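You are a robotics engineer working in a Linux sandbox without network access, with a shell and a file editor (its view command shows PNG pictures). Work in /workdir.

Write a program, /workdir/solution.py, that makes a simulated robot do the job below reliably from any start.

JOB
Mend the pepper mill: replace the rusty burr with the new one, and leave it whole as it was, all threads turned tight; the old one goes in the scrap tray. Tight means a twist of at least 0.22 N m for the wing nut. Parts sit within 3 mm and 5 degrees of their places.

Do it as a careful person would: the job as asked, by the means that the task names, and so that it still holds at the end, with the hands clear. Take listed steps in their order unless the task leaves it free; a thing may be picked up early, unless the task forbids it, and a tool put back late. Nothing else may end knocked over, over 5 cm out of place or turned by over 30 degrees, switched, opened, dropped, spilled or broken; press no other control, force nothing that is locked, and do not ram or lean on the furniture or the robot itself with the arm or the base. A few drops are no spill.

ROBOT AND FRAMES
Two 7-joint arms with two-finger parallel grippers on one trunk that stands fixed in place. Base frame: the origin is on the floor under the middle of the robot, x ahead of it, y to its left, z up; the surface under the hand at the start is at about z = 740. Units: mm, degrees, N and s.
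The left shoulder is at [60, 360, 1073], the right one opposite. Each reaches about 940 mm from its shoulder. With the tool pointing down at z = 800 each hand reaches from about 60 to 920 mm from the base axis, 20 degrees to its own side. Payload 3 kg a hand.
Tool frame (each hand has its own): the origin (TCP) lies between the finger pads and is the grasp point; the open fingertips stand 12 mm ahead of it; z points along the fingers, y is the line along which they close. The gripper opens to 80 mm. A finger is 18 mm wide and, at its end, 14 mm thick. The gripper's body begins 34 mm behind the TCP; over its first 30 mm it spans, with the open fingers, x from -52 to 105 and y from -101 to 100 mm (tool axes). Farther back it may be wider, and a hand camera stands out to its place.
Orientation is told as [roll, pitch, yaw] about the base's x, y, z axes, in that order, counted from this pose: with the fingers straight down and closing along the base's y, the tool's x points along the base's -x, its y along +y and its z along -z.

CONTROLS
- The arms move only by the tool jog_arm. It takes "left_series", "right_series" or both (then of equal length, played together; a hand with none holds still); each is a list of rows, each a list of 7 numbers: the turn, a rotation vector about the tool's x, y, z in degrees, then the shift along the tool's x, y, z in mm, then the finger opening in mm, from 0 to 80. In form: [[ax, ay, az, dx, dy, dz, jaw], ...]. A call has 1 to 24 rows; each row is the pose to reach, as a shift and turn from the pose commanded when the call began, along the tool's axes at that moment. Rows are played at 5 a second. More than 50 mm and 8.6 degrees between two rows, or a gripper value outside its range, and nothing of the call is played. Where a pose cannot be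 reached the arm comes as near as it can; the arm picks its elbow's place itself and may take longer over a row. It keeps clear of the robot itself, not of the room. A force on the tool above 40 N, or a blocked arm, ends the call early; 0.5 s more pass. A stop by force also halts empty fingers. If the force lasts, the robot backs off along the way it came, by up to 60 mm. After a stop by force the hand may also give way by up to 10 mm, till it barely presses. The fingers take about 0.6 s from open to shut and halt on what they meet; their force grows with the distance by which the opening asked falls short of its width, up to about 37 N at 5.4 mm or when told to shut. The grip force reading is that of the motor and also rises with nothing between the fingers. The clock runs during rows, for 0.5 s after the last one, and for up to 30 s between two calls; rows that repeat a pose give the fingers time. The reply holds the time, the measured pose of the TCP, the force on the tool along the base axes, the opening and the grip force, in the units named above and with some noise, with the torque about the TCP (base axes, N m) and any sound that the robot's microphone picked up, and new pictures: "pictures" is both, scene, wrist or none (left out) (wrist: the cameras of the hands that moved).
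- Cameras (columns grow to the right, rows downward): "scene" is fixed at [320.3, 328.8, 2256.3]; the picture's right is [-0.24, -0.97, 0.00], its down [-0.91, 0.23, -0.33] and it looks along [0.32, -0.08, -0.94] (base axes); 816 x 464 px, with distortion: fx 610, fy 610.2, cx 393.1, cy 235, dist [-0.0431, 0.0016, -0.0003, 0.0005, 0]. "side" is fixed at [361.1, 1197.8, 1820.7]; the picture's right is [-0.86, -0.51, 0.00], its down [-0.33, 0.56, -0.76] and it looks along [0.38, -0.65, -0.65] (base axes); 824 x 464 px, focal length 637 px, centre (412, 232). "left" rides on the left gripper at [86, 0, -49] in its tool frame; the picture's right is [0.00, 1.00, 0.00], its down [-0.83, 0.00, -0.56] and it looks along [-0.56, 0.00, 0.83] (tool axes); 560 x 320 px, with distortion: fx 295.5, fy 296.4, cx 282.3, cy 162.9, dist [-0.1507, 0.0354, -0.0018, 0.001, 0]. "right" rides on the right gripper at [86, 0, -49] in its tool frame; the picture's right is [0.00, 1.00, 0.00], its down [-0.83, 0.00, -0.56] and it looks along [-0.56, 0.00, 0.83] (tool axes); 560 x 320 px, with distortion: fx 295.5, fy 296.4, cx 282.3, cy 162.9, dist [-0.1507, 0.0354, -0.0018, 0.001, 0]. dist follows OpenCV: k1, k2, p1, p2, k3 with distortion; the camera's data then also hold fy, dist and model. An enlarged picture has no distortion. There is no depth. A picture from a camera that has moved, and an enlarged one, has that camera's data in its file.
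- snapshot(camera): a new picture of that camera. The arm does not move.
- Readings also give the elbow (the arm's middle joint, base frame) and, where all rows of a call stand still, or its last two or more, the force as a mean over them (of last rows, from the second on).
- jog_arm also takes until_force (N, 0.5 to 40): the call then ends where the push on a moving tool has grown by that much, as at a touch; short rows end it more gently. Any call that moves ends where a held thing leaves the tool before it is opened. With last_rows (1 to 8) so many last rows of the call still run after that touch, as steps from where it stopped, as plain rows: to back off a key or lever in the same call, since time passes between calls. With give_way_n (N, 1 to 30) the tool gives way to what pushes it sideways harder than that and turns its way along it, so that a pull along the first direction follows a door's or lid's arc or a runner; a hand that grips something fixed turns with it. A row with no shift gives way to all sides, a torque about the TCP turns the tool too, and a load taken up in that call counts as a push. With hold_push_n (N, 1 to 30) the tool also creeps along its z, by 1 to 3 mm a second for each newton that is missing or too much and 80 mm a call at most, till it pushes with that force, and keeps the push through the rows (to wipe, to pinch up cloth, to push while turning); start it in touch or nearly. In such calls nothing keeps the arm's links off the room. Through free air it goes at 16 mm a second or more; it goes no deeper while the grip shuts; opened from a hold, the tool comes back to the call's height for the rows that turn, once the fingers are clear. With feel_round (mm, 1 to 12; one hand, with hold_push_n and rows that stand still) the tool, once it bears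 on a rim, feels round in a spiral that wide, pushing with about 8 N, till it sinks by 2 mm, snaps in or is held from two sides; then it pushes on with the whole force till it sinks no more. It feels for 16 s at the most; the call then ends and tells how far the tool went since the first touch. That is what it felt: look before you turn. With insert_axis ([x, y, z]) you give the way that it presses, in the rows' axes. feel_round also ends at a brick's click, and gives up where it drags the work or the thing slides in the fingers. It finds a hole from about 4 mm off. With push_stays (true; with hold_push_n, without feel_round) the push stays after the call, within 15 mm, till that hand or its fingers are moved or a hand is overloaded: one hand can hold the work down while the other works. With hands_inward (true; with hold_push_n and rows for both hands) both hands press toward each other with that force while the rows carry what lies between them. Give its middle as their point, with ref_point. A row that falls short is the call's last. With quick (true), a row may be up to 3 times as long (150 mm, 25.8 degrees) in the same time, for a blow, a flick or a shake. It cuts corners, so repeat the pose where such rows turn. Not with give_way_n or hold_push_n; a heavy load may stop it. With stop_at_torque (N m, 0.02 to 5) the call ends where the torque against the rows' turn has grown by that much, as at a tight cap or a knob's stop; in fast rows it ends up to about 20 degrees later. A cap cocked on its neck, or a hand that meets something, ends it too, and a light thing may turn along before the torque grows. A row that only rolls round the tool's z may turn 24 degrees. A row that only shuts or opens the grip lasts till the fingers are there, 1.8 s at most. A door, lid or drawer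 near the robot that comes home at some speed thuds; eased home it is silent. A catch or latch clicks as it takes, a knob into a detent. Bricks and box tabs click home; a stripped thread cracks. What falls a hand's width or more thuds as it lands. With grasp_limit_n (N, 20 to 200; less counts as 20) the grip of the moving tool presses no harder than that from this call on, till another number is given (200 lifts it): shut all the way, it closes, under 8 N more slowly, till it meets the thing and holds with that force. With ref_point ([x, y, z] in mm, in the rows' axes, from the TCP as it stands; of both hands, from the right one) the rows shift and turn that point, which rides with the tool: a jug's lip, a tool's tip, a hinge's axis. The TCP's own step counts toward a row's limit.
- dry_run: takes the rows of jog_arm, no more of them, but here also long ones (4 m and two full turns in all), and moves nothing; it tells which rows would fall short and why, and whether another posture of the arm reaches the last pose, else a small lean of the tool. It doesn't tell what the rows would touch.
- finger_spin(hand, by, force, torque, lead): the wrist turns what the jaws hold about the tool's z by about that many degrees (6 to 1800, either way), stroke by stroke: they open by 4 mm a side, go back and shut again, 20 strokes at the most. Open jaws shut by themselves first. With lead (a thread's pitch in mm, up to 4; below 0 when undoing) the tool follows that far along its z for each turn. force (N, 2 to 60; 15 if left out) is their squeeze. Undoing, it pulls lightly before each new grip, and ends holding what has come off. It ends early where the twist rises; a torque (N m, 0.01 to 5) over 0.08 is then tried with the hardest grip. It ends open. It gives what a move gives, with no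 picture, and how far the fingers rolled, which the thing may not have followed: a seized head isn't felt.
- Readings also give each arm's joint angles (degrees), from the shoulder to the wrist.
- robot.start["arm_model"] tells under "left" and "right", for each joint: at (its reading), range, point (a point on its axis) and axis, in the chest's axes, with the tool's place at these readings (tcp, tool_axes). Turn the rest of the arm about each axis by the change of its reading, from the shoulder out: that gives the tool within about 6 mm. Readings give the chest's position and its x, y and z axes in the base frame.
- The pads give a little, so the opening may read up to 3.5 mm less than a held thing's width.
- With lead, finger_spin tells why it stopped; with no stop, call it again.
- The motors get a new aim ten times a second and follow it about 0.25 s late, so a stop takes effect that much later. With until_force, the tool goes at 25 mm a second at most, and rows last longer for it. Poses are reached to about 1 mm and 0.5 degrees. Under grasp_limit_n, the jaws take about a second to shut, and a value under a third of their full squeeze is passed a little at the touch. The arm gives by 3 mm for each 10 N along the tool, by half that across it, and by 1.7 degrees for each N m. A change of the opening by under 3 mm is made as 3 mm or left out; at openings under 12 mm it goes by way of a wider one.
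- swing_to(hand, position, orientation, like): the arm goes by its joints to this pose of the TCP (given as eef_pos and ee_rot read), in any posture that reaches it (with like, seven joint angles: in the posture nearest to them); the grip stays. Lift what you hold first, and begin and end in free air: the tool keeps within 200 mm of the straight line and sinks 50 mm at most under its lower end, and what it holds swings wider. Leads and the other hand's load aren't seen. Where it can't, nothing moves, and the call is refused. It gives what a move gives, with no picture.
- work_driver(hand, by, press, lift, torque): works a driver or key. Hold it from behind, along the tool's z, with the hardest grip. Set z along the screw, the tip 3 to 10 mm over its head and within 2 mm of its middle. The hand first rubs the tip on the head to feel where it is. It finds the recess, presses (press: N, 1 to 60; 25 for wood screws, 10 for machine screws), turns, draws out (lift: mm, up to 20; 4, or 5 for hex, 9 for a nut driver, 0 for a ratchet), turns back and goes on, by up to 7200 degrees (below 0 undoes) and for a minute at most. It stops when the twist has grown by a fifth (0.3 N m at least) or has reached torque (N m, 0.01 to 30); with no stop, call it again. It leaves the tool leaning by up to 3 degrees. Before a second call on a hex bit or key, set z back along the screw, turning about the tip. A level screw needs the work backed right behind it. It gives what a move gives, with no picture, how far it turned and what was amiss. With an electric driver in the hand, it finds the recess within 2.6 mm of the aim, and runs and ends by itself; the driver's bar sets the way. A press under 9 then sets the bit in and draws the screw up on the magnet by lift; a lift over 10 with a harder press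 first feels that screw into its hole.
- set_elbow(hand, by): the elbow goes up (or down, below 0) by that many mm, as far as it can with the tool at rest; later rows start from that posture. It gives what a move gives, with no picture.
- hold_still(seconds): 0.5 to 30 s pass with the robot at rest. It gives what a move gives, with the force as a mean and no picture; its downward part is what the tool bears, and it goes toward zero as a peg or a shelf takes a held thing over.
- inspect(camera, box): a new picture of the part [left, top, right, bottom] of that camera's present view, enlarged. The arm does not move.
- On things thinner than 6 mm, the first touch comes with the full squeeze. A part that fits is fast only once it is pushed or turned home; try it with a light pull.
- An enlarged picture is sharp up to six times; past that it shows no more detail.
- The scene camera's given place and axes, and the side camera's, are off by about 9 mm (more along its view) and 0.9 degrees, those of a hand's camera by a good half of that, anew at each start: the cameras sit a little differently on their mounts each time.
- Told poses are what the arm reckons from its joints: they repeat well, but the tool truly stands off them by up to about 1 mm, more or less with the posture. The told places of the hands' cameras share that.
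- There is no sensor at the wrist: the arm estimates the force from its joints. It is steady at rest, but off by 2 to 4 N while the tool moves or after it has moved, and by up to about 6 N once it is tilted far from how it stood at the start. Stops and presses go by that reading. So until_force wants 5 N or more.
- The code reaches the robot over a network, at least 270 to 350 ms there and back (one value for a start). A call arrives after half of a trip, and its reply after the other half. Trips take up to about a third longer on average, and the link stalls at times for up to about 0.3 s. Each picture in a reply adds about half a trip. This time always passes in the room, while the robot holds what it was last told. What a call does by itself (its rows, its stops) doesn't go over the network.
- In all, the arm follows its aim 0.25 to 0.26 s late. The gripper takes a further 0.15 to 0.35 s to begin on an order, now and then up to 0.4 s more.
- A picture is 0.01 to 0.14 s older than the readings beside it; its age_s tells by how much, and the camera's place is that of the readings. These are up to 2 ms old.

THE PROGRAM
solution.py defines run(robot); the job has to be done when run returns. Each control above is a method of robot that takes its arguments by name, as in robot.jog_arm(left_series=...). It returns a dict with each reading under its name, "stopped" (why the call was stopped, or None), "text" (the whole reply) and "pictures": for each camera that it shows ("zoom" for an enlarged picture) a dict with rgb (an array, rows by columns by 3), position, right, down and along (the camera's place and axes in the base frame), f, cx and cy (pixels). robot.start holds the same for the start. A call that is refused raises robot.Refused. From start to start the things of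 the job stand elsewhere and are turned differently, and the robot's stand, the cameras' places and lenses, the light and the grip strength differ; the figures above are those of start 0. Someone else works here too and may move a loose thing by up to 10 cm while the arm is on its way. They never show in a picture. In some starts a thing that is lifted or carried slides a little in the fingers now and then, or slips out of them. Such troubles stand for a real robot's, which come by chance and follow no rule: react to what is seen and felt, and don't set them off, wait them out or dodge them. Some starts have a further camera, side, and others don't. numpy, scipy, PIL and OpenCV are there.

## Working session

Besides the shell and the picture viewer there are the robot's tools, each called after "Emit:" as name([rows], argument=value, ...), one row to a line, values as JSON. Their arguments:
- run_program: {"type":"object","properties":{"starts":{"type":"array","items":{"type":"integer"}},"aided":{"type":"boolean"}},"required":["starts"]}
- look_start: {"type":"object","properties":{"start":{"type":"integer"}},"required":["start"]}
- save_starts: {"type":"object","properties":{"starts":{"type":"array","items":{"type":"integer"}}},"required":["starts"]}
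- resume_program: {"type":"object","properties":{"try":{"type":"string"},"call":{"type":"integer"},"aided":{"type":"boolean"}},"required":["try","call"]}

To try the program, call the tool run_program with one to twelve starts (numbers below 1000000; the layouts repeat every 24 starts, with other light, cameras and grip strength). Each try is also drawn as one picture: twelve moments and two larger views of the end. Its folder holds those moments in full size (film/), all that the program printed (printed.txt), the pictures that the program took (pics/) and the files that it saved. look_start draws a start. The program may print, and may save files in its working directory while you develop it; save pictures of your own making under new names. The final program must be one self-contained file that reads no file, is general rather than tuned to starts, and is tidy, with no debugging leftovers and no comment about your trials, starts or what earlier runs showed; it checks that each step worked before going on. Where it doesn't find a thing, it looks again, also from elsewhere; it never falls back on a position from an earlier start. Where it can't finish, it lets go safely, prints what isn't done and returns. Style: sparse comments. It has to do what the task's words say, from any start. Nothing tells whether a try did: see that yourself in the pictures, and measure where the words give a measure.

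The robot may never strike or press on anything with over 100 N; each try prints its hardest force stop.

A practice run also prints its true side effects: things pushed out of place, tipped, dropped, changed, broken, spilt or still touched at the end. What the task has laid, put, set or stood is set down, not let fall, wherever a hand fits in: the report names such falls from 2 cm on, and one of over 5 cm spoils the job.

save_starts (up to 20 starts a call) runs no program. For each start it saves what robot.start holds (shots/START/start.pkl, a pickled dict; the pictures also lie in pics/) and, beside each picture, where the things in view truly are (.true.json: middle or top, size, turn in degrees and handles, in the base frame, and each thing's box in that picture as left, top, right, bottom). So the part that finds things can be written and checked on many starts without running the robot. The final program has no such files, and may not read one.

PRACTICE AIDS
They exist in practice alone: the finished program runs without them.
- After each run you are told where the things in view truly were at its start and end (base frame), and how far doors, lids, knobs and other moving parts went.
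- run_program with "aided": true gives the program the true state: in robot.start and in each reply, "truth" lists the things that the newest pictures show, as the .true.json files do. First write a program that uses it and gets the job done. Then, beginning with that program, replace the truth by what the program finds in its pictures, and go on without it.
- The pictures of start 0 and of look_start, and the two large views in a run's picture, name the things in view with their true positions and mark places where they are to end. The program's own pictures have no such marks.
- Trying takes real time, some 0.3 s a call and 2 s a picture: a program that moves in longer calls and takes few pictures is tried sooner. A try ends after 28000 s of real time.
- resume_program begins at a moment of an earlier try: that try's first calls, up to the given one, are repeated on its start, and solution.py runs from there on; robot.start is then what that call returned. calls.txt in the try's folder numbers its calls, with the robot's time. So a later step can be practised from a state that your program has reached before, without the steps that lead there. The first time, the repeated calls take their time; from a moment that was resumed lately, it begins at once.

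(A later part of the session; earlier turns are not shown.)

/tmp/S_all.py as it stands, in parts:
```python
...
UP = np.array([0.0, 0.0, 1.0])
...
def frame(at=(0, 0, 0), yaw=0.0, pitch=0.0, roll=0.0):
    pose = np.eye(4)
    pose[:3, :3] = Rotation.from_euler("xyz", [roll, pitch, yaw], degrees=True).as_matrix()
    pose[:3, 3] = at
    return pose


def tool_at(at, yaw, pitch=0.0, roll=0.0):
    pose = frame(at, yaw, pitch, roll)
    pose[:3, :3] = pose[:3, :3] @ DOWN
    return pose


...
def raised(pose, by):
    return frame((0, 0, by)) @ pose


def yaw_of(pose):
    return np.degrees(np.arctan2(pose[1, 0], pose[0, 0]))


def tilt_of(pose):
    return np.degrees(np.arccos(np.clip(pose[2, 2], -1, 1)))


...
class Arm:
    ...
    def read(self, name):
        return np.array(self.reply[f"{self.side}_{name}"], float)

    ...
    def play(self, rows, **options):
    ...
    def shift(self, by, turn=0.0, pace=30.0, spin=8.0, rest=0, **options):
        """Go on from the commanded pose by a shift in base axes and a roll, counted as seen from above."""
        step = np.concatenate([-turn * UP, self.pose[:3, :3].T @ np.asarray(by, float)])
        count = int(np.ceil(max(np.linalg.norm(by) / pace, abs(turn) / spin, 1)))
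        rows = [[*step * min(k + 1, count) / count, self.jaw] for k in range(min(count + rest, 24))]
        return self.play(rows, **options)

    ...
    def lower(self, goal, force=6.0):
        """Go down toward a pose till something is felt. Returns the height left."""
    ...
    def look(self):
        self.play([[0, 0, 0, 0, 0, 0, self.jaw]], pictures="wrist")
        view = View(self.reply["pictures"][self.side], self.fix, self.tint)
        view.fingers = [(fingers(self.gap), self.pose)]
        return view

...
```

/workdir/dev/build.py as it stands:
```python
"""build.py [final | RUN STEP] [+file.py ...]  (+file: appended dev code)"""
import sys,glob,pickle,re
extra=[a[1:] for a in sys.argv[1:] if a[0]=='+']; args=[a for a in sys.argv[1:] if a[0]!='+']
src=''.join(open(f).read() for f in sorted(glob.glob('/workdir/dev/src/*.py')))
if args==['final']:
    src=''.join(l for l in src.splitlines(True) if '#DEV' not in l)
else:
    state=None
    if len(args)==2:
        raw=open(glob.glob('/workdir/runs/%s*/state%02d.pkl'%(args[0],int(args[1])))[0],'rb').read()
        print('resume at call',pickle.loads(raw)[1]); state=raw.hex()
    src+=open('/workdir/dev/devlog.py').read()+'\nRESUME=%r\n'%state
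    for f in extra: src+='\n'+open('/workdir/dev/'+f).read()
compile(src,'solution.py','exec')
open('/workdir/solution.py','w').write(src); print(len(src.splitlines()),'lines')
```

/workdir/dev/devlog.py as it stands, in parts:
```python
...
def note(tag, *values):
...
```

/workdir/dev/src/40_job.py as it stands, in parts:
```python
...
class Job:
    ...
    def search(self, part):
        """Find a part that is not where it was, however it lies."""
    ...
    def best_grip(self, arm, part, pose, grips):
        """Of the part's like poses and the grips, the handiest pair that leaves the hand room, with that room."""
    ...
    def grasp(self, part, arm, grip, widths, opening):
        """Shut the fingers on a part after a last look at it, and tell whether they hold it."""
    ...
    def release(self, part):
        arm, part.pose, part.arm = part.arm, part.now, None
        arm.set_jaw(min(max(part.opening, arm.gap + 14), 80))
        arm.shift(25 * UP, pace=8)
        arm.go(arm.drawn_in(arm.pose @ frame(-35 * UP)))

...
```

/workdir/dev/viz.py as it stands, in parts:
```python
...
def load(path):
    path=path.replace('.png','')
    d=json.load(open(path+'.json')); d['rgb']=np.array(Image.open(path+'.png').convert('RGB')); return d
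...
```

```bash
cd /workdir && for r in 037_start5:267:292 037_start8:253:276 037_start0:354:370; do IFS=: read a b c <<< $r; echo "## $a"; awk -v b=$b -v c=$c '$1>=b && $1<=c' runs/$a/trace.txt | cut -c1-230; awk -v b=$b -v c=$c '$1>=b && $1<=c' runs/$a/log.txt | grep -v truth | cut -c1-220; done
```

```text
## 037_start5
267 688.6 jog_arm l [748.1, 375.1, 986.5] [0.2, -0.2, -87.3] F[1.5, -0.7, 0.1] T[0.11, 0.02, 0.16] gap 17.8  J[-26, 32, 30, 90, -17, 62, -79]
268 696.8 jog_arm l [710.2, 309.2, 1076.5] [-0.1, 15.1, -4.4] F[0.0, -1.2, -0.5] T[0.2, -0.01, 0.18] gap 17.8  J[-8, 31, 18, 73, -8, 92, 5]
269 697.8 jog_arm l [710.3, 309.4, 1077.1] [-0.1, 15.0, -4.6] F[-0.3, -1.0, 0.1] T[0.16, -0.08, 0.18] gap 17.8  J[-8, 31, 18, 73, -8, 92, 4]
270 703.0 jog_arm l [747.0, 297.2, 839.4] [0.5, -51.9, -72.8] F[-0.5, -0.9, -1.6] T[0.35, -0.14, 0.18] gap 69.6  J[-43, 55, 47, 102, 28, 32, -110]
271 704.0 jog_arm l [746.9, 297.4, 839.4] [0.4, -51.8, -72.7] F[-0.4, -1.7, -1.8] T[0.39, -0.18, 0.22] gap 69.6  J[-43, 55, 47, 102, 28, 32, -110]
272 705.3 jog_arm l [756.0, 270.0, 816.2] [0.0, -51.0, -72.0] F[-1.0, -0.6, -2.1] T[0.1, -0.41, 0.24] gap 69.6  J[-38, 58, 46, 99, 28, 29, -108]
273 708.3 jog_arm l [755.9, 268.3, 792.2] [0.0, -51.0, -72.0] F[0.2, -2.5, -0.7] T[0.26, -0.23, 0.22] gap 69.6  J[-38, 61, 45, 98, 27, 28, -110]
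274 709.6 jog_arm l [756.2, 269.4, 791.7] [0.2, -50.5, -72.7] F[0.1, -0.5, -1.9] T[0.08, -0.36, 0.06] gap 69.6  J[-37, 61, 45, 97, 27, 28, -109]
275 710.8 jog_arm l [756.2, 269.1, 791.8] [-0.7, -50.9, -71.4] F[0.0, -1.7, -1.8] T[0.21, -0.3, 0.08] gap 69.6  J[-38, 61, 45, 97, 27, 28, -109]
276 712.2 jog_arm l [756.2, 269.2, 791.9] [0.1, -51.0, -72.5] F[-1.2, -1.5, -2.1] T[0.17, -0.35, 0.17] gap 69.6  J[-38, 62, 45, 97, 27, 29, -110]
277 714.4 jog_arm l [756.2, 269.2, 791.8] [0.0, -51.0, -72.6] F[-1.9, -1.5, -1.0] T[0.18, -0.39, 0.09] gap 55.6  J[-38, 62, 45, 97, 27, 29, -110]
278 716.2 jog_arm l [755.6, 269.4, 816.5] [0.0, -51.0, -72.6] F[-1.2, -0.8, -6.6] T[0.04, -0.42, 0.06] gap 55.6  J[-39, 58, 46, 99, 27, 30, -108]
279 721.7 jog_arm l [767.4, 402.3, 997.6] [0.3, 60.1, -79.3] F[-0.9, -0.7, -5.7] T[0.05, -0.21, -0.03] gap 55.6  J[8, 48, 4, 66, -57, 96, -58]
280 723.7 jog_arm l [768.4, 403.1, 814.3] [0.5, 59.9, -79.3] F[-1.4, 0.6, -5.8] T[0.07, -0.13, -0.08] gap 55.6  J[9, 65, 2, 61, -56, 87, -48]
281 724.9 jog_arm l [767.9, 403.6, 814.0] [0.5, 59.9, -79.4] F[-0.3, 1.0, -4.5] T[-0.13, -0.13, 0.12] gap 55.6  J[9, 65, 2, 61, -56, 87, -48]
282 726.3 jog_arm l [770.2, 405.4, 812.0] [1.4, 60.0, -78.2] F[0.9, 0.5, -1.4] T[-0.27, -0.17, 0.14] gap 55.6 stopped in row 1 (left hand): the arm was blocked (hand on something outside); the commanded pose is now the m J[9, 66, 
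283 728.0 jog_arm l [770.1, 404.4, 842.4] [1.3, 60.0, -78.5] F[0.7, 0.8, -4.1] T[-0.05, -0.16, 0.11] gap 55.6  J[9, 62, 2, 63, -56, 88, -49]
284 729.6 jog_arm l [770.4, 404.5, 866.7] [1.3, 60.0, -78.5] F[1.0, -0.3, -5.2] T[0.12, -0.12, 0.03] gap 55.6  J[9, 59, 2, 64, -56, 89, -50]
285 733.9 jog_arm l [770.0, 404.2, 999.6] [1.3, 60.0, -78.5] F[0.6, 0.7, -4.2] T[-0.17, -0.27, 0.24] gap 55.6  J[10, 48, 1, 66, -55, 95, -58]
286 737.5 jog_arm l [709.8, 309.5, 1078.0] [0.1, 14.8, -4.3] F[-0.2, -1.9, -4.9] T[0.19, -0.24, 0.13] gap 55.6  J[-5, 30, 14, 74, -6, 92, 4]
287 738.6 jog_arm l [709.9, 310.0, 1077.7] [0.2, 14.9, -4.3] F[0.3, -0.1, -4.5] T[-0.02, -0.18, 0.14] gap 55.6  J[-5, 30, 13, 74, -6, 92, 4]
288 741.6 jog_arm l [742.9, 381.7, 1124.8] [-0.4, 14.9, -64.6] F[-0.2, -1.6, -5.8] T[0.06, -0.25, 0.21] gap 55.6  J[-10, 31, 17, 68, -21, 91, -58]
289 742.7 jog_arm l [742.8, 381.8, 1124.7] [-0.3, 14.9, -64.5] F[0.6, -1.0, -5.8] T[0.03, -0.22, 0.24] gap 55.6  J[-10, 31, 17, 68, -21, 91, -57]
290 747.2 jog_arm l [729.9, 233.1, 1124.6] [0.1, 14.7, 55.3] F[1.6, -0.7, -5.0] T[0.26, -0.06, 0.22] gap 55.6  J[2, 29, 7, 69, 10, 88, 63]
291 748.4 jog_arm l [730.0, 233.2, 1125.1] [-0.2, 14.9, 55.2] F[0.1, -1.0, -5.4] T[0.22, -0.21, 0.21] gap 55.6  J[2, 29, 7, 69, 10, 88, 63]
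292 751.6 jog_arm l [710.4, 309.3, 1077.5] [0.1, 15.2, -4.1] F[-0.1, -1.1, -5.2] T[0.22, -0.2, 0.05] gap 55.6  J[-4, 30, 11, 73, -5, 92, 3]
 267  688.6 examine hopper T[755.3 270.5 803.5 | -0.1 0.3 -162.3] 0.89 0.99 [753.2 270.8 752.9] 179.63 739.39
 267  688.6 grip hopper T[755.3 270.5 804.3 | -0.1 0.3 -162.3] -inf
 267  688.6 rearrange hopper T[755.3 270.5 804.3 | -0.1 0.3 -162.3] left T[755.3 270.5 792.3 | 0.6 -52.0 -72.7] 56 60
 269  697.8 place for hopper [769.1 391.4 766.1 | -67.9 0.0 10.2]
 271  704.0 sighted hopper T[756.2 269.0 803.7 | -1.3 -0.1 -162.2] 0.80 T[755.3 270.5 804.3 | -0.1 0.3 -162.3]
 277  714.4 clasp hopper 55.60 T[756.2 269.2 791.8 | 0.0 -51.0 -72.6] T[756.1 269.3 791.7 | -0.1 -50.8 -72.1]
 281  724.9 hold hopper [-7.9 -0.4 -9.8 | 51.0 -0.2 90.0] 0.89 [-12.4 0.5 -1.9 | -69.1 -0.1 -90.3] [-11.7 -0.4 -4.2 | -68.0 -0.3 -90.3]
 282  726.3 STOP stopped in row 1 (left hand): the arm was blocked (hand on something outside); the commanded pose is now the measured one
 282  726.3 BLOCKED hopper the left hand was stopped on its way: stopped in row 1 (left hand): the arm was blocked (hand on something outside); the commanded pose is now the measured one
 284  729.6 mount hopper [799.7 119.2 808.2 | 0.0 0.0 -90.0] -inf
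 291  748.4 GAVE UP Traceback (most recent call last):
## 037_start8
253 645.2 jog_arm l [603.1, 368.4, 987.9] [-0.2, 0.0, -89.7] F[1.2, -0.3, -0.1] T[0.08, 0.07, -0.15] gap 18.0  J[-106, -22, 102, 124, 26, 54, -109]
254 653.8 jog_arm l [708.9, 309.7, 1077.8] [0.2, 15.0, -4.6] F[1.3, 0.5, 0.1] T[-0.11, 0.0, -0.17] gap 18.0  J[-133, -50, 109, 71, 41, 102, -22]
255 654.9 jog_arm l [708.9, 310.0, 1078.2] [0.1, 15.0, -4.7] F[0.9, 1.1, -0.2] T[-0.14, -0.02, -0.16] gap 18.0  J[-133, -50, 109, 72, 41, 102, -22]
256 660.8 jog_arm l [606.3, 243.6, 854.0] [-1.3, -56.0, 96.0] F[0.0, -1.2, 1.3] T[0.01, -0.03, 0.09] gap 70.0  J[-92, -87, 103, 104, 33, 73, 96]
257 662.0 jog_arm l [606.4, 243.6, 853.6] [-1.2, -55.9, 95.9] F[0.1, -0.7, 1.2] T[-0.05, -0.04, 0.09] gap 70.0  J[-92, -87, 104, 104, 33, 73, 96]
258 663.3 jog_arm l [604.6, 273.4, 832.2] [-1.1, -56.6, 95.8] F[0.9, 0.0, 1.5] T[-0.11, 0.06, 0.27] gap 70.0  J[-94, -86, 107, 107, 31, 67, 97]
259 666.6 jog_arm l [603.8, 273.8, 806.7] [-0.3, -56.6, 94.7] F[0.3, -0.3, 0.6] T[0.0, 0.07, 0.15] gap 70.0  J[-94, -87, 109, 106, 32, 66, 98]
260 667.9 jog_arm l [603.8, 273.8, 806.9] [-0.3, -56.6, 94.7] F[0.4, -0.3, 0.6] T[0.01, 0.03, 0.2] gap 70.0  J[-94, -87, 109, 106, 32, 66, 98]
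261 670.1 jog_arm l [603.8, 273.7, 807.7] [-0.4, -56.6, 94.7] F[0.3, -0.4, 1.5] T[-0.12, 0.0, 0.09] gap 55.1  J[-94, -87, 109, 106, 32, 66, 98]
262 671.8 jog_arm l [603.4, 273.6, 832.5] [-0.3, -56.6, 94.7] F[0.8, 0.0, -5.7] T[-0.06, -0.05, 0.01] gap 55.1  J[-93, -86, 107, 108, 30, 67, 97]
263 677.2 jog_arm l [694.6, 346.4, 1013.1] [-0.2, 1.2, 8.4] F[1.2, 0.1, -6.4] T[-0.12, -0.13, -0.06] gap 55.1  J[-129, -32, 120, 101, 30, 66, -9]
264 682.5 jog_arm l [787.1, 416.0, 810.0] [-0.9, 60.0, -79.2] F[0.5, -0.3, -4.2] T[-0.25, -0.07, 0.05] gap 54.7  J[-148, -84, 128, 51, -3, 80, -69]
265 683.6 jog_arm l [787.3, 416.0, 809.8] [-1.0, 60.0, -79.3] F[1.0, 0.6, -4.8] T[-0.26, -0.04, 0.15] gap 54.7  J[-148, -84, 128, 51, -3, 80, -69]
266 685.1 jog_arm l [789.6, 413.9, 799.1] [0.6, 62.7, -77.6] F[-0.4, -0.1, -3.5] T[-0.19, 0.03, -0.08] gap 54.7 stopped in row 1 (left hand): the arm was blocked (hand on something outside); the commanded pose is now the m J[-150,
267 686.9 jog_arm l [789.3, 414.7, 829.5] [0.6, 62.7, -77.6] F[0.0, -0.2, -4.6] T[-0.08, 0.0, -0.14] gap 54.7  J[-148, -84, 126, 50, -4, 82, -69]
268 688.6 jog_arm l [789.5, 415.0, 855.4] [0.6, 62.7, -77.6] F[-0.3, -1.3, -4.9] T[-0.04, -0.11, 0.05] gap 54.7  J[-146, -81, 125, 52, -4, 82, -70]
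269 692.8 jog_arm l [788.6, 414.7, 986.7] [0.6, 62.7, -77.6] F[0.3, -0.8, -6.0] T[0.08, 0.0, 0.04] gap 54.7  J[-142, -70, 121, 58, -7, 85, -77]
270 696.4 jog_arm l [710.3, 310.4, 1078.1] [0.2, 14.6, -4.4] F[2.4, 1.0, -5.7] T[-0.04, 0.11, -0.14] gap 54.7  J[-138, -43, 121, 72, 31, 97, -17]
271 697.5 jog_arm l [709.6, 309.7, 1078.5] [0.3, 14.7, -4.5] F[2.0, -0.1, -5.6] T[0.0, 0.11, -0.15] gap 54.7  J[-137, -43, 121, 72, 31, 98, -17]
272 700.5 jog_arm l [742.3, 382.5, 1124.9] [-0.1, 14.8, -64.1] F[0.5, -0.3, -4.7] T[-0.15, -0.08, -0.16] gap 54.7  J[-144, -40, 126, 68, 17, 90, -76]
273 701.6 jog_arm l [742.2, 382.8, 1124.5] [-0.2, 14.9, -64.0] F[0.7, 0.3, -5.0] T[-0.23, -0.02, -0.15] gap 54.7  J[-144, -40, 126, 68, 17, 90, -76]
274 706.2 jog_arm l [730.2, 233.4, 1126.1] [0.1, 14.9, 55.1] F[1.4, 0.6, -4.6] T[-0.03, 0.08, -0.2] gap 54.7  J[-137, -43, 119, 66, 47, 100, 46]
275 707.3 jog_arm l [730.2, 233.6, 1126.0] [0.1, 14.9, 55.0] F[1.3, 0.9, -4.6] T[-0.06, 0.06, -0.2] gap 54.7  J[-137, -43, 119, 66, 47, 100, 46]
276 710.5 jog_arm l [709.5, 309.4, 1078.5] [-0.4, 15.0, -4.1] F[0.6, -1.1, -5.3] T[0.02, -0.23, -0.17] gap 54.7  J[-139, -42, 123, 72, 31, 98, -16]
 253  645.2 examine hopper T[602.6 279.9 812.4 | 3.3 -14.2 -95.6] 0.86 0.96 [602.9 264.4 754.9] 165.39 739.10
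 253  645.2 grip hopper T[602.6 279.9 814.1 | 3.3 -14.2 -95.6] -inf
 253  645.2 rearrange hopper T[602.6 279.9 814.1 | 3.3 -14.2 -95.6] left T[603.3 272.9 808.5 | -1.2 -56.0 95.9] 56 60
 255  654.9 place for hopper [788.3 414.9 762.0 | 11.5 48.4 116.9]
 257  662.0 sighted hopper T[603.3 280.6 812.8 | 2.8 -13.7 -95.8] 0.64 T[602.6 279.9 814.1 | 3.3 -14.2 -95.6]
 261  670.1 clasp hopper 55.10 T[603.8 273.7 807.7 | -0.4 -56.6 94.7] T[604.0 273.7 807.1 | -0.6 -56.6 95.1]
 265  683.6 hold hopper [-6.5 -0.3 2.5 | -21.3 -62.8 -156.5] 0.82 [-1.1 0.3 -6.9 | 15.5 53.7 19.6] [-1.9 0.2 -8.6 | 12.1 48.3 16.5]
 266  685.1 STOP stopped in row 1 (left hand): the arm was blocked (hand on something outside); the commanded pose is now the measured one
 266  685.1 BLOCKED hopper the left hand was stopped on its way: stopped in row 1 (left hand): the arm was blocked (hand on something outside); the commanded pose is now the measured one
 268  688.6 mount hopper [799.5 119.7 808.8 | 0.0 0.0 -90.1] -inf
 275  707.3 GAVE UP Traceback (most recent call last):
## 037_start0
354 895.9 jog_arm l [720.7, 631.7, 987.2] [0.3, 0.5, -65.8] F[0.4, 0.2, -0.5] T[0.03, 0.04, 0.07] gap 18.1  J[-43, 37, 28, 82, -18, 65, -78]
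355 902.8 jog_arm l [709.3, 309.1, 1080.2] [-0.2, 15.0, -4.5] F[-0.4, 2.7, -0.1] T[-0.27, 0.34, 0.16] gap 18.1  J[-14, 32, 26, 73, -12, 93, 7]
356 903.8 jog_arm l [709.1, 310.4, 1079.8] [-0.3, 15.1, -4.6] F[0.8, 0.7, 0.2] T[-0.03, 0.32, 0.22] gap 18.1  J[-14, 32, 26, 73, -11, 93, 6]
357 909.3 jog_arm l [758.6, 505.7, 840.0] [-0.5, -51.8, 79.1] F[0.0, 0.3, -0.9] T[0.08, 0.32, 0.08] gap 70.3  J[19, 49, -28, 94, -49, 41, 119]
358 910.3 jog_arm l [758.9, 505.7, 840.0] [-0.4, -51.8, 79.0] F[0.7, 0.5, -1.6] T[0.05, 0.32, 0.09] gap 70.3  J[19, 49, -28, 94, -49, 41, 119]
359 911.8 jog_arm l [762.7, 534.0, 816.6] [0.4, -51.8, 79.3] F[1.5, -0.5, -1.2] T[0.15, 0.34, 0.05] gap 70.3  J[16, 54, -28, 90, -48, 40, 118]
360 914.9 jog_arm l [763.7, 533.7, 792.4] [0.4, -51.8, 79.4] F[1.0, -0.2, 0.6] T[0.13, 0.38, 0.2] gap 70.3  J[16, 57, -28, 89, -48, 39, 119]
361 916.1 jog_arm l [763.6, 533.6, 792.3] [0.4, -51.8, 79.3] F[0.9, -0.3, 0.7] T[0.15, 0.37, 0.17] gap 70.3  J[16, 57, -28, 89, -48, 39, 119]
362 918.3 jog_arm l [763.6, 533.5, 792.4] [0.4, -51.8, 79.3] F[-0.4, -0.4, 1.4] T[0.16, 0.25, 0.22] gap 55.1  J[16, 57, -28, 89, -48, 39, 119]
363 919.9 jog_arm l [763.6, 533.3, 816.7] [0.4, -51.8, 79.4] F[1.7, 0.3, -7.3] T[0.28, 0.48, 0.12] gap 55.1  J[17, 54, -28, 90, -48, 40, 118]
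364 925.0 jog_arm l [755.1, 468.0, 998.2] [0.0, 4.4, -0.3] F[0.3, 1.2, -6.0] T[-0.07, 0.16, 0.1] gap 55.1  J[-15, 34, 8, 79, -6, 71, -6]
365 930.0 jog_arm l [748.2, 401.6, 815.6] [0.7, 59.9, -79.0] F[0.6, 0.3, -4.3] T[-0.03, 0.47, 0.18] gap 55.1  J[9, 60, 2, 70, -56, 85, -45]
366 931.1 jog_arm l [747.9, 401.1, 815.2] [0.6, 59.9, -79.1] F[0.3, 0.8, -5.2] T[-0.04, 0.48, 0.17] gap 55.1  J[9, 60, 2, 70, -56, 85, -45]
367 932.6 jog_arm l [750.4, 402.5, 810.7] [1.5, 59.7, -78.0] F[0.7, 0.0, -5.6] T[-0.11, 0.42, 0.19] gap 55.1 stopped in row 1 (left hand): the arm was blocked (hand on something outside); the commanded pose is now the m J[9, 62, 2
368 934.3 jog_arm l [750.6, 401.7, 840.9] [1.5, 59.7, -78.2] F[-0.5, 0.7, -6.9] T[0.3, 0.49, -0.11] gap 55.1  J[9, 58, 2, 71, -56, 86, -46]
369 935.9 jog_arm l [750.0, 401.4, 865.1] [1.4, 59.7, -78.2] F[0.9, 0.7, -6.8] T[0.12, 0.54, 0.03] gap 55.1  J[9, 55, 2, 72, -55, 87, -47]
370 940.2 jog_arm l [750.0, 402.0, 997.7] [1.4, 59.7, -78.2] F[1.0, 0.2, -6.0] T[0.07, 0.43, 0.05] gap 55.1  J[10, 44, 1, 74, -54, 93, -55]
 354  895.9 examine hopper T[764.5 537.1 803.6 | -0.2 0.1 78.7] 0.89 0.98 [763.4 536.2 753. ] 179.77 739.58
 354  895.9 grip hopper T[764.5 537.1 804.8 | -0.2 0.1 78.7] -inf
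 354  895.9 rearrange hopper T[764.5 537.1 804.8 | -0.2 0.1 78.7] left T[763.7 533.2 792.8 | -0.3 -52.0 78.9] 56 60
 356  903.8 place for hopper [749.1 391.7 766.6 | 0.0 -67.9 -79.6]
 358  910.3 sighted hopper T[764.1 537.8 804.3 | 0.3 0.4 79.6] 0.84 T[764.5 537.1 804.8 | -0.2 0.1 78.7]
 362  918.3 clasp hopper 55.10 T[763.6 533.5 792.4 | 0.4 -51.8 79.3] T[763.3 533.7 792.3 | 0.4 -51.7 79.3]
 366  931.1 hold hopper [-11.3 0.4 -4.0 | 0.3 51.9 0.3] 0.95 [-9.1 -0.3 -7.8 | 0.5 -68.2 179.2] [-9.2 -0.4 -7.8 | 0.9 -67.9 178.6]
 367  932.6 STOP stopped in row 1 (left hand): the arm was blocked (hand on something outside); the commanded pose is now the measured one
 367  932.6 BLOCKED hopper the left hand was stopped on its way: stopped in row 1 (left hand): the arm was blocked (hand on something outside); the commanded pose is now the measured one
 369  935.9 mount hopper [799.6 119.5 808.8 | 0.0 0.0 -90.2] -inf
```

```bash
cd /workdir && cat > dev/slipstat.py <<'EOF'
import glob,re,collections,sys
tot=collections.Counter(); held=collections.Counter(); n=collections.Counter()
for d in sorted(glob.glob('/workdir/runs/0[2-9]*')):
    try: L=open(d+'/log.txt').read().splitlines()
    except: continue
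    ev=[]; t0=None; inj=False
    for l in L:
        m=re.match(r' *(\d+) +([\d.]+) (clasp|SLIPPED|INJECT|set down|tray touch|insert) ?([a-z ]*)',l)
        if not m: continue
        t=float(m[2]); name=m[4].strip()
        if m[3]=='clasp': t0=t; n[name]+=1; inj=False
        elif m[3]=='INJECT': inj=True
        elif m[3]=='SLIPPED':
            if not inj: ev.append('%s@%.0f(%s)'%(name,t-(t0 or 0),m[1])); tot[name]+=1
            inj=False
    print(d.split('/')[-1],' '.join(ev))
print(tot,n)
EOF
python dev/slipstat.py
```

```text
023_start0 
024_start0 
025_start0 wing nut@96(96) wing nut@100(171)
026_start0 
027_start0 
028_start1 
028_start2 hopper@11(260)
028_start3 
028_start4 
028_start5 wing nut@90(138)
028_start6 crank@6(42)
029_start1 
029_start4 
029_start9 
030_start1 
030_start2 
030_start4 
030_start7 
032_start0 bridge@13(174) bridge@5(196)
032_start2 
033_start1 hopper@4(392)
033_start4 
033_start5 
033_start6 bridge@4(374)
033_start7 rusty burr@5(358)
033_start8 rusty burr@5(334) rusty burr@5(355)
034_start1 
034_start13 wing nut@91(143)
034_start15 
034_start17 
034_start6 bridge@3(288)
034_start7 wing nut@101(99) hopper@10(198)
034_start8 hopper@9(193)
034_start9 
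035_start0 
035_start10 
035_start11 hopper@4(178) wing nut@6(443)
035_start12 
035_start2 
035_start3 
035_start4 
035_start5 wing nut@94(89)
036_start0 
037_start0 hopper@4(172) hopper@9(220) hopper@7(345) hopper@6(398) hopper@7(418) hopper@11(439) bridge@3(482)
037_start10 hopper@14(603) bridge@3(643)
037_start11 
037_start12 
037_start17 
037_start2 
037_start3 
037_start4 
037_start5 wing nut@92(134) hopper@4(173) hopper@5(258)
037_start8 crank@6(43) hopper@6(244)
Counter({'hopper': 15, 'wing nut': 8, 'bridge': 6, 'rusty burr': 3, 'crank': 2}) Counter({'wing nut': 154, 'hopper': 99, 'bridge': 85, 'crank': 66, 'rusty burr': 49, 'new burr': 41})
```

```bash
cd /workdir && ls runs/037_start0 | head -30; awk '$1>=166 && $1<=174 || $1>=212 && $1<=222 || $1>=340 && $1<=346|| $1>=392 && $1<=399|| $1>=414 && $1<=419|| $1>=433 && $1<=440' runs/037_start0/trace.txt | cut -c1-250; sed -n 168,174p runs/037_start0/calls.txt | cut -c1-200
```

```text
calls.txt
film
film.png
log.txt
notes.pkl
picorder.txt
pics
printed.txt
solution.py
state00.pkl
state01.pkl
state02.pkl
state03.pkl
state04.pkl
state05.pkl
state06.pkl
state07.pkl
state08.pkl
state09.pkl
state10.pkl
state11.pkl
state12.pkl
state13.pkl
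state14.pkl
trace.txt
166 461.9 jog_arm l [756.4, 121.0, 877.4] [0.0, -44.6, -90.1] F[-0.5, 0.2, 1.0] T[0.22, -0.31, 0.3] gap 17.8  J[-39, 83, 74, 86, -40, 48, -66]
167 463.1 jog_arm l [756.5, 121.4, 877.3] [-0.2, -45.1, -90.5] F[-1.4, 0.9, -0.2] T[0.11, -0.39, 0.41] gap 17.8  J[-39, 84, 75, 86, -40, 49, -67]
168 464.4 jog_arm l [756.9, 122.3, 877.1] [-0.2, -45.1, -89.9] F[-0.7, 0.4, -0.2] T[0.12, -0.22, 0.4] gap 17.8  J[-40, 84, 75, 86, -40, 48, -66]
169 465.6 jog_arm l [756.8, 122.1, 877.0] [-0.2, -45.1, -90.0] F[-0.8, 0.3, -0.2] T[0.12, -0.21, 0.39] gap 17.8  J[-40, 84, 75, 86, -40, 48, -66]
170 467.3 jog_arm l [756.5, 121.8, 877.1] [0.1, -45.3, -90.2] F[-1.7, 1.2, 0.4] T[0.01, -0.13, 0.36] gap 4.4  J[-40, 84, 75, 87, -40, 48, -66]
171 469.7 jog_arm l [756.5, 120.5, 944.5] [0.6, -45.2, -90.5] F[-2.2, 0.4, -1.4] T[-0.19, -0.35, 0.35] gap 0.0 stopped in row 9 (left hand): the held thing left the tool; the commanded pose is now the measured one J[-41, 79, 79, 88, -39, 52, -63]
172 471.4 hold_still l [756.5, 120.5, 944.5] [0.5, -45.2, -90.5] F[-1.8, 0.3, -1.2] T[-0.16, -0.32, 0.3] gap 0.0  J[-41, 79, 79, 88, -39, 52, -63]
173 472.9 jog_arm l [756.5, 120.5, 944.5] [0.5, -45.2, -90.5] F[-1.8, 0.3, -1.2] T[-0.16, -0.31, 0.32] gap 18.1  J[-41, 79, 79, 88, -39, 52, -63]
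174 474.3 jog_arm l [756.5, 120.6, 990.1] [0.5, -45.2, -90.4] F[-0.2, -0.3, -1.7] T[-0.05, -0.27, -0.16] gap 18.1  J[-41, 76, 81, 87, -37, 54, -62]
212 569.8 jog_arm l [737.5, 294.0, 834.2] [-0.1, -44.9, -76.5] F[-1.0, 0.7, -0.8] T[0.01, -0.4, 0.2] gap 18.1  J[-19, 43, 19, 100, 49, 43, -120]
213 572.9 jog_arm l [738.8, 294.8, 809.8] [0.0, -44.9, -76.5] F[-0.4, 0.2, 1.0] T[0.12, -0.2, 0.33] gap 18.1  J[-19, 46, 19, 98, 49, 42, -121]
214 574.1 jog_arm l [738.8, 294.9, 808.9] [0.0, -44.9, -76.5] F[-0.8, -0.2, 0.5] T[0.12, -0.2, 0.41] gap 18.1  J[-19, 46, 19, 98, 49, 42, -121]
215 575.4 jog_arm l [738.8, 295.1, 809.8] [0.0, -44.9, -76.0] F[-0.5, 0.2, -0.5] T[0.13, -0.2, 0.29] gap 18.1  J[-19, 46, 20, 98, 50, 42, -121]
216 576.7 jog_arm l [737.4, 295.5, 809.1] [0.2, -45.3, -76.5] F[-1.0, 0.4, 0.2] T[0.12, -0.32, 0.18] gap 18.1  J[-19, 46, 20, 98, 50, 42, -122]
217 578.4 jog_arm l [737.4, 295.8, 809.2] [-0.1, -45.4, -76.3] F[-0.8, 1.1, -0.2] T[0.07, -0.18, 0.16] gap 4.1  J[-19, 46, 20, 98, 50, 42, -122]
218 580.0 jog_arm l [737.4, 295.5, 833.7] [-0.4, -45.3, -76.1] F[-1.0, -0.3, -7.1] T[-0.06, -0.16, -0.01] gap 4.1  J[-18, 43, 18, 99, 50, 44, -120]
219 585.3 jog_arm l [732.0, 368.3, 920.1] [0.8, -45.5, -21.7] F[0.3, 1.1, -1.6] T[0.07, -0.38, -0.05] gap 0.0 stopped in row 21 (left hand): the held thing left the tool; the commanded pose is now the measured one J[-19, 28, 24, 112, 96, 4, -117]
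220 587.0 hold_still l [731.9, 368.3, 920.3] [0.8, -45.4, -21.7] F[0.2, 1.1, -1.5] T[0.08, -0.35, -0.06] gap 0.0  J[-19, 28, 24, 112, 96, 4, -117]
221 588.6 jog_arm l [731.9, 368.3, 920.3] [0.8, -45.4, -21.6] F[0.3, 1.1, -1.5] T[0.08, -0.37, -0.05] gap 18.1  J[-19, 28, 24, 112, 96, 4, -117]
222 592.3 jog_arm l [679.4, 404.6, 1078.7] [0.0, 14.8, 3.8] F[1.3, 0.5, 0.2] T[0.01, 0.22, 0.0] gap 18.1  J[7, 23, -14, 84, 5, 88, -3]
340 867.4 jog_arm l [818.8, 431.8, 804.1] [-17.5, 23.7, 45.6] F[-0.7, 0.2, -0.2] T[0.11, -0.12, 0.02] gap 17.8  J[-21, 70, 19, 49, 10, 72, 33]
341 868.7 jog_arm l [819.0, 432.9, 804.3] [-17.5, 23.8, 45.6] F[-0.6, 0.4, -0.7] T[0.05, -0.1, 0.08] gap 17.8  J[-21, 71, 19, 48, 10, 72, 33]
342 870.4 jog_arm l [819.9, 432.8, 803.4] [-17.7, 23.7, 45.5] F[2.0, 0.6, 0.2] T[0.04, -0.05, 0.01] gap 3.0  J[-21, 71, 19, 48, 10, 72, 32]
343 872.0 jog_arm l [820.0, 432.0, 828.1] [-17.7, 23.4, 45.5] F[-0.2, 0.3, -6.1] T[0.11, -0.32, 0.06] gap 2.2  J[-21, 68, 19, 50, 10, 73, 33]
344 876.1 jog_arm l [789.4, 386.4, 1015.6] [-11.2, -1.5, -3.4] F[1.4, -0.3, -0.6] T[0.13, 0.18, -0.23] gap 0.0 stopped in row 16 (left hand): the held thing left the tool; the commanded pose is now the measured one J[-22, 38, 24, 75, -4, 69, -4]
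345 877.7 hold_still l [789.2, 386.3, 1015.3] [-11.3, -1.4, -3.2] F[0.5, 0.7, -1.2] T[0.02, 0.08, -0.1] gap 0.0  J[-22, 38, 24, 75, -4, 69, -4]
346 879.3 jog_arm l [789.2, 386.4, 1015.3] [-11.3, -1.4, -3.2] F[0.5, 0.7, -1.3] T[0.03, 0.08, -0.11] gap 18.1  J[-22, 38, 24, 75, -4, 69, -4]
392 993.4 jog_arm l [668.4, 103.8, 800.2] [-14.1, 24.0, 67.3] F[0.0, 1.1, 0.1] T[0.09, -0.27, -0.03] gap 18.1  J[6, 40, 16, 108, 37, 24, 55]
393 994.6 jog_arm l [669.6, 103.7, 801.3] [-14.0, 23.5, 67.9] F[-1.7, 1.2, -1.8] T[-0.13, -0.31, 0.05] gap 18.1  J[6, 40, 16, 108, 36, 24, 56]
394 995.9 jog_arm l [668.7, 103.7, 801.3] [-14.1, 24.0, 67.8] F[-0.3, 1.5, -1.2] T[-0.1, -0.26, 0.08] gap 18.1  J[6, 40, 16, 108, 37, 24, 55]
395 997.5 jog_arm l [668.4, 104.1, 801.7] [-14.2, 24.1, 67.8] F[1.0, 2.0, 0.3] T[-0.2, -0.41, 0.11] gap 2.6  J[6, 40, 16, 108, 37, 24, 55]
396 999.3 jog_arm l [667.7, 104.2, 825.4] [-13.9, 24.1, 67.9] F[-0.8, 0.7, -7.1] T[0.18, -0.5, -0.02] gap 2.6  J[6, 37, 16, 109, 36, 26, 57]
397 1001.3 jog_arm l [668.2, 104.2, 1015.7] [-14.0, 24.2, 67.9] F[-1.0, 0.9, -1.8] T[-0.21, -0.19, -0.09] gap 0.0 stopped in row 7 (left hand): the held thing left the tool; the commanded pose is now the measured one J[7, 17, 12, 109, 30, 45, 69]
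398 1003.0 hold_still l [668.4, 104.3, 1015.2] [-13.9, 24.3, 67.9] F[-0.2, 0.4, -1.8] T[-0.12, -0.08, -0.07] gap 0.0  J[7, 17, 12, 109, 30, 45, 69]
399 1004.6 jog_arm l [668.4, 104.3, 1015.3] [-13.9, 24.3, 67.9] F[-0.1, 0.3, -1.8] T[-0.13, -0.07, -0.08] gap 18.1  J[7, 17, 12, 109, 30, 45, 69]
414 1039.3 jog_arm l [551.2, 41.3, 809.5] [0.0, -45.0, -98.2] F[-1.7, 0.1, 0.3] T[0.09, -0.34, 0.21] gap 18.1  J[-19, 43, 46, 123, 43, 22, -121]
415 1040.8 jog_arm l [551.4, 41.6, 809.7] [-0.3, -45.1, -98.0] F[-1.4, 1.0, 1.0] T[0.05, -0.23, 0.21] gap 3.7  J[-19, 43, 46, 123, 42, 22, -121]
416 1042.4 jog_arm l [550.7, 42.0, 834.3] [0.3, -45.0, -98.4] F[-1.1, 1.2, -6.4] T[0.07, -0.18, 0.08] gap 3.7  J[-20, 40, 48, 124, 43, 24, -120]
417 1045.7 jog_arm l [691.4, 95.9, 1012.4] [0.0, -45.1, -92.9] F[-1.9, 0.3, 0.2] T[0.11, -0.31, 0.37] gap 0.0 stopped in row 12 (left hand): the held thing left the tool; the commanded pose is now the measured one J[-24, 32, 45, 102, 30, 48, -98]
418 1047.4 hold_still l [690.9, 95.7, 1012.8] [0.1, -45.1, -92.9] F[-1.6, 1.0, 0.3] T[0.08, -0.31, 0.41] gap 0.0  J[-24, 32, 45, 102, 30, 48, -98]
419 1049.0 jog_arm l [690.9, 95.7, 1012.7] [0.1, -45.1, -92.9] F[-1.6, 1.0, 0.3] T[0.05, -0.32, 0.41] gap 18.1  J[-24, 32, 45, 102, 30, 48, -98]
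433 1085.6 jog_arm l [583.3, 112.2, 822.4] [-7.7, 25.2, 178.5] F[-0.1, 0.2, -1.3] T[0.02, -0.16, -0.05] gap 18.1  J[8, 28, 17, 125, -76, 24, -89]
434 1088.8 jog_arm l [583.2, 112.6, 796.7] [-7.7, 25.2, 178.5] F[0.3, 0.4, -1.2] T[0.13, -0.03, 0.07] gap 18.1  J[9, 32, 15, 123, -80, 23, -85]
435 1090.5 jog_arm l [583.0, 112.6, 797.1] [-7.3, 25.3, 178.7] F[1.6, -0.3, -0.1] T[-0.1, -0.12, 0.08] gap 3.0  J[9, 32, 15, 123, -80, 23, -84]
436 1092.1 jog_arm l [583.0, 113.4, 820.5] [-7.8, 24.9, 178.4] F[1.1, -0.5, -7.2] T[0.43, 0.05, -0.06] gap 2.2  J[8, 28, 16, 125, -76, 24, -89]
437 1094.2 jog_arm l [581.7, 114.5, 1014.5] [-7.8, 24.8, 178.4] F[0.5, 0.0, -8.6] T[0.19, 0.0, 0.08] gap 2.2  J[-1, 3, 28, 130, -36, 34, -125]
438 1099.7 jog_arm l [736.8, 304.2, 849.7] [0.8, -45.4, -90.0] F[0.0, -0.5, 0.5] T[0.08, -0.15, 0.15] gap 0.0 stopped in row 23 (left hand): the held thing left the tool; the commanded pose is now the measured one J[-23, 46, 23, 93, 37, 54, -121]
439 1101.4 hold_still l [736.6, 304.4, 849.6] [0.7, -45.3, -89.9] F[0.7, -0.3, 0.8] T[0.09, -0.07, 0.04] gap 0.0  J[-23, 46, 23, 93, 37, 54, -121]
440 1102.9 jog_arm l [736.6, 304.4, 849.6] [0.7, -45.3, -89.9] F[0.7, -0.3, 0.8] T[0.1, -0.08, 0.05] gap 18.1  J[-23, 46, 23, 93, 37, 54, -121]
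168 464.4 s jog_arm
169 465.6 s jog_arm
170 467.3 s jog_arm
171 469.7 s jog_arm
172 471.4 s hold_still
173 472.9 s jog_arm
174 474.3 s jog_arm
```

```bash
cd /workdir && cat > dev/slides.py <<'EOF'
import glob,re,collections,sys,pickle,numpy as np
from scipy.spatial.transform import Rotation as R
def notes(run):
    out=[]
    with open(run+'/notes.pkl','rb') as f:
        while True:
            try: out.append(pickle.load(f))
            except Exception: return out
D=collections.defaultdict(list)
for d in sorted(glob.glob('/workdir/runs/03[0-9]*')):
    try: N=notes(d)
    except: continue
    for n,t,v in N:
        if t.startswith('hold ') and len(v)>=4 and v[1]>0.5:
            a,b=v[2],v[3]
            D[t].append((d.split('/')[-1][1:].replace('_start','/'),n,(a[:3,3]-b[:3,3]).round(1),round(np.degrees(R.from_matrix(a[:3,:3].T@b[:3,:3]).magnitude()),1)))
for t,L in D.items():
    dz=np.array([l[2][2] for l in L])
    print(t,len(L),'dz median',np.median(dz),np.percentile(dz,[5,25,75,95]))
    print('   ',' | '.join('%s %d %s %s'%l for l in L if abs(l[2][2]-np.median(dz))>2 or l[3]>6))
EOF
python dev/slides.py
```

```text
hold crank 59 dz median 1.1 [-0.5   0.    1.65  2.23]
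    35/0 43 [ 1.8 -0.1  3.6] 3.1
hold wing nut 107 dz median 0.3 [-1.5 -0.3  0.7  1.2]
    34/6 100 [ 0.  -0.3 -2.9] 0.7 | 34/8 100 [ 0.2 -0.4 -5.3] 1.4 | 35/10 421 [ 0.1 -0.1 -2.2] 1.7 | 37/0 279 [ 0.2  0.2 -1.9] 0.7
hold bridge 60 dz median 0.6 [-1.065  0.275  0.925  1.7  ]
    34/13 303 [-0.8  0.2 -2.9] 0.8 | 34/7 177 [ 0.2 -0.5 -2.3] 1.4 | 37/10 505 [ 1.2 -0.5 -2.8] 1.0
hold hopper 60 dz median -0.8 [-4.33  -1.625  0.125  1.51 ]
    33/4 291 [-0.7  6.9 -4.2] 5.8 | 34/7 276 [-8.4  3.9 -2.3] 7.2 | 35/0 309 [ 1.2  6.3 -4.9] 5.5 | 35/10 202 [ 1.6  8.9 -5.9] 7.4 | 35/10 374 [ 0.9  7.6 -4.2] 6.2 | 35/12 996 [-0.9  1.3  1.5] 1.5 | 35/4 210 [-3.2  7.2 -4.3] 6.4 | 35/4 276 [ 0.   5.3 -3.3] 4.5 | 37/10 621 [-2.1  6.  -5.3] 5.2 | 37/12 355 [-9.1  3.1 -2.2] 6.8 | 37/12 380 [-0.3  1.   1.7] 0.6 | 37/5 281 [-0.7  0.9  2.3] 1.1 | 37/8 265 [0.9 0.1 1.7] 5.9
hold new burr 27 dz median 1.4 [0.4 1.  1.6 2.2]
    34/17 283 [ 0.  -0.1 -0.7] 0.0
hold rusty burr 1 dz median 3.5 [3.5 3.5 3.5 3.5]
    
```

```bash
cd /workdir && cp -r dev/src dev/src_v3
cat > dev/exp_hop.py <<'EOF'
# DEV: hopper grip trials
def rim_grip(rho, L, x=-1.0, pitch=-45):
    gap = 4.1 * np.cos(np.radians(rho)) + 13.6 * np.sin(np.radians(rho)) + 0.6 * (rho > 0)
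    return frame((0, -41.9, 63.8), roll=rho) @ tool_at((x, -gap / 2, 14.1 - L), 0, pitch), gap


def trials(self):
    part, arm = self.hopper, self.left
    for rho, L in TRIALS:
        grip, gap = rim_grip(rho, L)
        part.grips, part.width, part.opening = [grip], gap, 24
        for attempt in range(3):
            try:
                pose, grip, room = self.best_grip(arm, part, part.pose, [grip])
                part.pose = pose
                if not self.grasp(part, arm, grip, (1.5, gap + 5), 24):
                    continue
                tool = arm.pose
                note("TRIAL", rho, L, "gap", gap, arm.gap, "force", arm.read("grip_force"), room)
                arm.shift(25 * UP, pace=8)
                arm.look(); note("T full", arm.gap, arm.read("grip_force"))
                for limit in (None, 28, 20):
                    if limit:
                        arm.play([[0, 0, 0, 0, 0, 0, 0]] * 5, grasp_limit_n=limit)
                    up = arm.pose[2, :3]
                    arm.play([[0, 0, 0, *(up * h), 0] for h in (45, 45, 0, 0, 45, 45, 0, 0)])
                    arm.look(); note("T shaken", limit, arm.gap, arm.read("grip_force"))
                arm.play([[0, 0, 0, 0, 0, 0, 0]] * 2, grasp_limit_n=200)
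                arm.lower(raised(tool, -3))
                self.release(part)
                part.pose = frame((*part.pose[:2, 3], self.table), yaw_of(part.pose))
                break
            except Slipped:
                part.pose, part.arm = part.now, None
                note("SLIPPED hopper")
                arm.play([[0, 0, 0, 0, 0, 0, 24]] * 2, grasp_limit_n=200)
                self.search(part)
                if tilt_of(part.pose) > 10:
                    return
                break


TRIALS = [(20, 20), (12, 15.5), (16, 17.5), (8, 14), (0, 11.4), (0, 9.4)]
_steps = Job.steps
Job.steps = lambda self: _steps(self)[:5] + [("trials", lambda: trials(self))]
EOF
python dev/build.py +exp_hop.py; grep -n "def best_grip" -A8 dev/src/40_job.py | head -12
```

```text
1740 lines
289:    def best_grip(self, arm, part, pose, grips):
290-        """Of the part's like poses and the grips, the handiest pair that leaves the hand room, with that room."""
291-        def awkward(tool):
292-            return abs(nearest(arm.angles(tool)[2] - arm.bearing(tool[:3, 3]) - part.turn * arm.sign, 0)) + 600 * abs(tool[2, 1])
293-
294-        enough, best = 12 if part.stance else 1, (pose, grips[0], -np.inf)
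295-        for grip in grips:
296-            tools = [pose @ frame(yaw=turn) @ grip for turn in range(0, 360, part.period)]
297-            for tool in sorted([tool for tool in tools if abs(tool[2, 1]) < 0.4 and tool[2, 2] < -0.45], key=awkward):
```

Emit:
run_program(starts=[10,4,0], aided=true)

```text
start 10: the program ran to its end; ended at 556 s after 226 calls; force stops 0; side effects: none; picture: runs/038_start10/film.png
truly, at the start (base frame, mm): burr middle [643.0, -37.0, 813.0], turned -74.0 degrees; green hopper middle [800.0, 120.0, 840.0], turned -90.0 degrees; red bridge middle [800.0, 120.0, 883.0], turned -90.0 degrees; crank middle [833.0, 101.0, 927.0], turned -30.0 degrees; wing nut middle [800.0, 180.0, 892.0], turned -90.0 degrees; wing nut middle [800.0, 60.0, 892.0], turned -90.0 degrees; rusty burr middle [800.0, 120.0, 861.0], turned -90.0 degrees; scrap tray top [820.0, -195.0, 744.0], turned -90.0 degrees
truly, at the end (base frame, mm): burr middle [643.0, -37.0, 813.0], turned -74.0 degrees; green hopper middle [732.0, 331.0, 777.0], turned -62.0 degrees; red bridge middle [631.0, 250.0, 751.0], turned -91.0 degrees; crank middle [700.0, 570.0, 757.0], turned 28.0 degrees; wing nut middle [748.0, 278.0, 750.0], turned 64.0 degrees; wing nut middle [640.0, 390.0, 750.0], turned 11.0 degrees; rusty burr middle [800.0, 120.0, 861.0], turned -90.0 degrees; scrap tray top [820.0, -195.0, 744.0], turned -90.0 degrees
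The mill is mended.

start 4: the program ran to its end; ended at 713 s after 318 calls; force stops 0; side effects: none; picture: runs/038_start4/film.png
truly, at the start (base frame, mm): burr middle [662.0, -29.0, 813.0], turned -118.0 degrees; green hopper middle [800.0, 120.0, 840.0], turned -90.0 degrees; red bridge middle [800.0, 120.0, 883.0], turned -90.0 degrees; crank middle [833.0, 101.0, 927.0], turned -30.0 degrees; wing nut middle [800.0, 180.0, 892.0], turned -90.0 degrees; wing nut middle [800.0, 60.0, 892.0], turned -90.0 degrees; rusty burr middle [800.0, 120.0, 861.0], turned -90.0 degrees; scrap tray top [820.0, -195.0, 744.0], turned -90.0 degrees; spindle block middle [662.0, -29.0, 750.0], turned -118.0 degrees; scrap tray middle [820.0, -195.0, 754.0], turned -90.0 degrees
truly, at the end (base frame, mm): burr middle [662.0, -29.0, 813.0], turned -118.0 degrees; green hopper middle [755.0, 287.0, 772.0], turned -87.0 degrees; red bridge middle [630.0, 250.0, 751.0], turned -91.0 degrees; crank middle [701.0, 569.0, 757.0], turned 27.0 degrees; wing nut middle [641.0, 471.0, 750.0], turned 21.0 degrees; wing nut middle [641.0, 390.0, 750.0], turned 10.0 degrees; rusty burr middle [800.0, 120.0, 861.0], turned -90.0 degrees; scrap tray top [820.0, -195.0, 744.0], turned -90.0 degrees
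The mill is mended.

start 0: the program ran to its end; ended at 744 s after 326 calls; force stops 0; side effects: none; picture: runs/038_start0/film.png
truly, at the start (base frame, mm): burr middle [716.0, -80.0, 813.0], turned -107.0 degrees; green hopper middle [800.0, 120.0, 840.0], turned -90.0 degrees; red bridge middle [800.0, 120.0, 883.0], turned -90.0 degrees; crank middle [833.0, 101.0, 927.0], turned -30.0 degrees; wing nut middle [800.0, 180.0, 892.0], turned -90.0 degrees; wing nut middle [800.0, 60.0, 892.0], turned -90.0 degrees; rusty burr middle [800.0, 120.0, 861.0], turned -90.0 degrees; scrap tray top [820.0, -195.0, 744.0], turned -90.0 degrees; spindle block middle [716.0, -80.0, 750.0], turned -107.0 degrees; scrap tray middle [820.0, -195.0, 754.0], turned -90.0 degrees
truly, at the end (base frame, mm): burr middle [716.0, -80.0, 813.0], turned -107.0 degrees; green hopper middle [785.0, 278.0, 772.0], turned -106.0 degrees; red bridge middle [629.0, 253.0, 751.0], turned -89.0 degrees; crank middle [701.0, 570.0, 757.0], turned 28.0 degrees; wing nut middle [640.0, 470.0, 750.0], turned 24.0 degrees; wing nut middle [640.0, 390.0, 750.0], turned 11.0 degrees; rusty burr middle [799.0, 120.0, 861.0], turned -90.0 degrees; scrap tray top [820.0, -195.0, 744.0], turned -90.0 degrees
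The mill is mended.
```

```bash
cd /workdir && for s in 10 4 0; do echo "## $s"; awk '/===== [56]/{p=1} p' runs/038_start$s/log.txt | grep -E "TRIAL|T full|T shaken|truth green|SLIP|missed|STOP" | sed 's/      truth green hopper/   tr/' | cut -c1-150; done
```

```text
## 10
## 4
## 0
```

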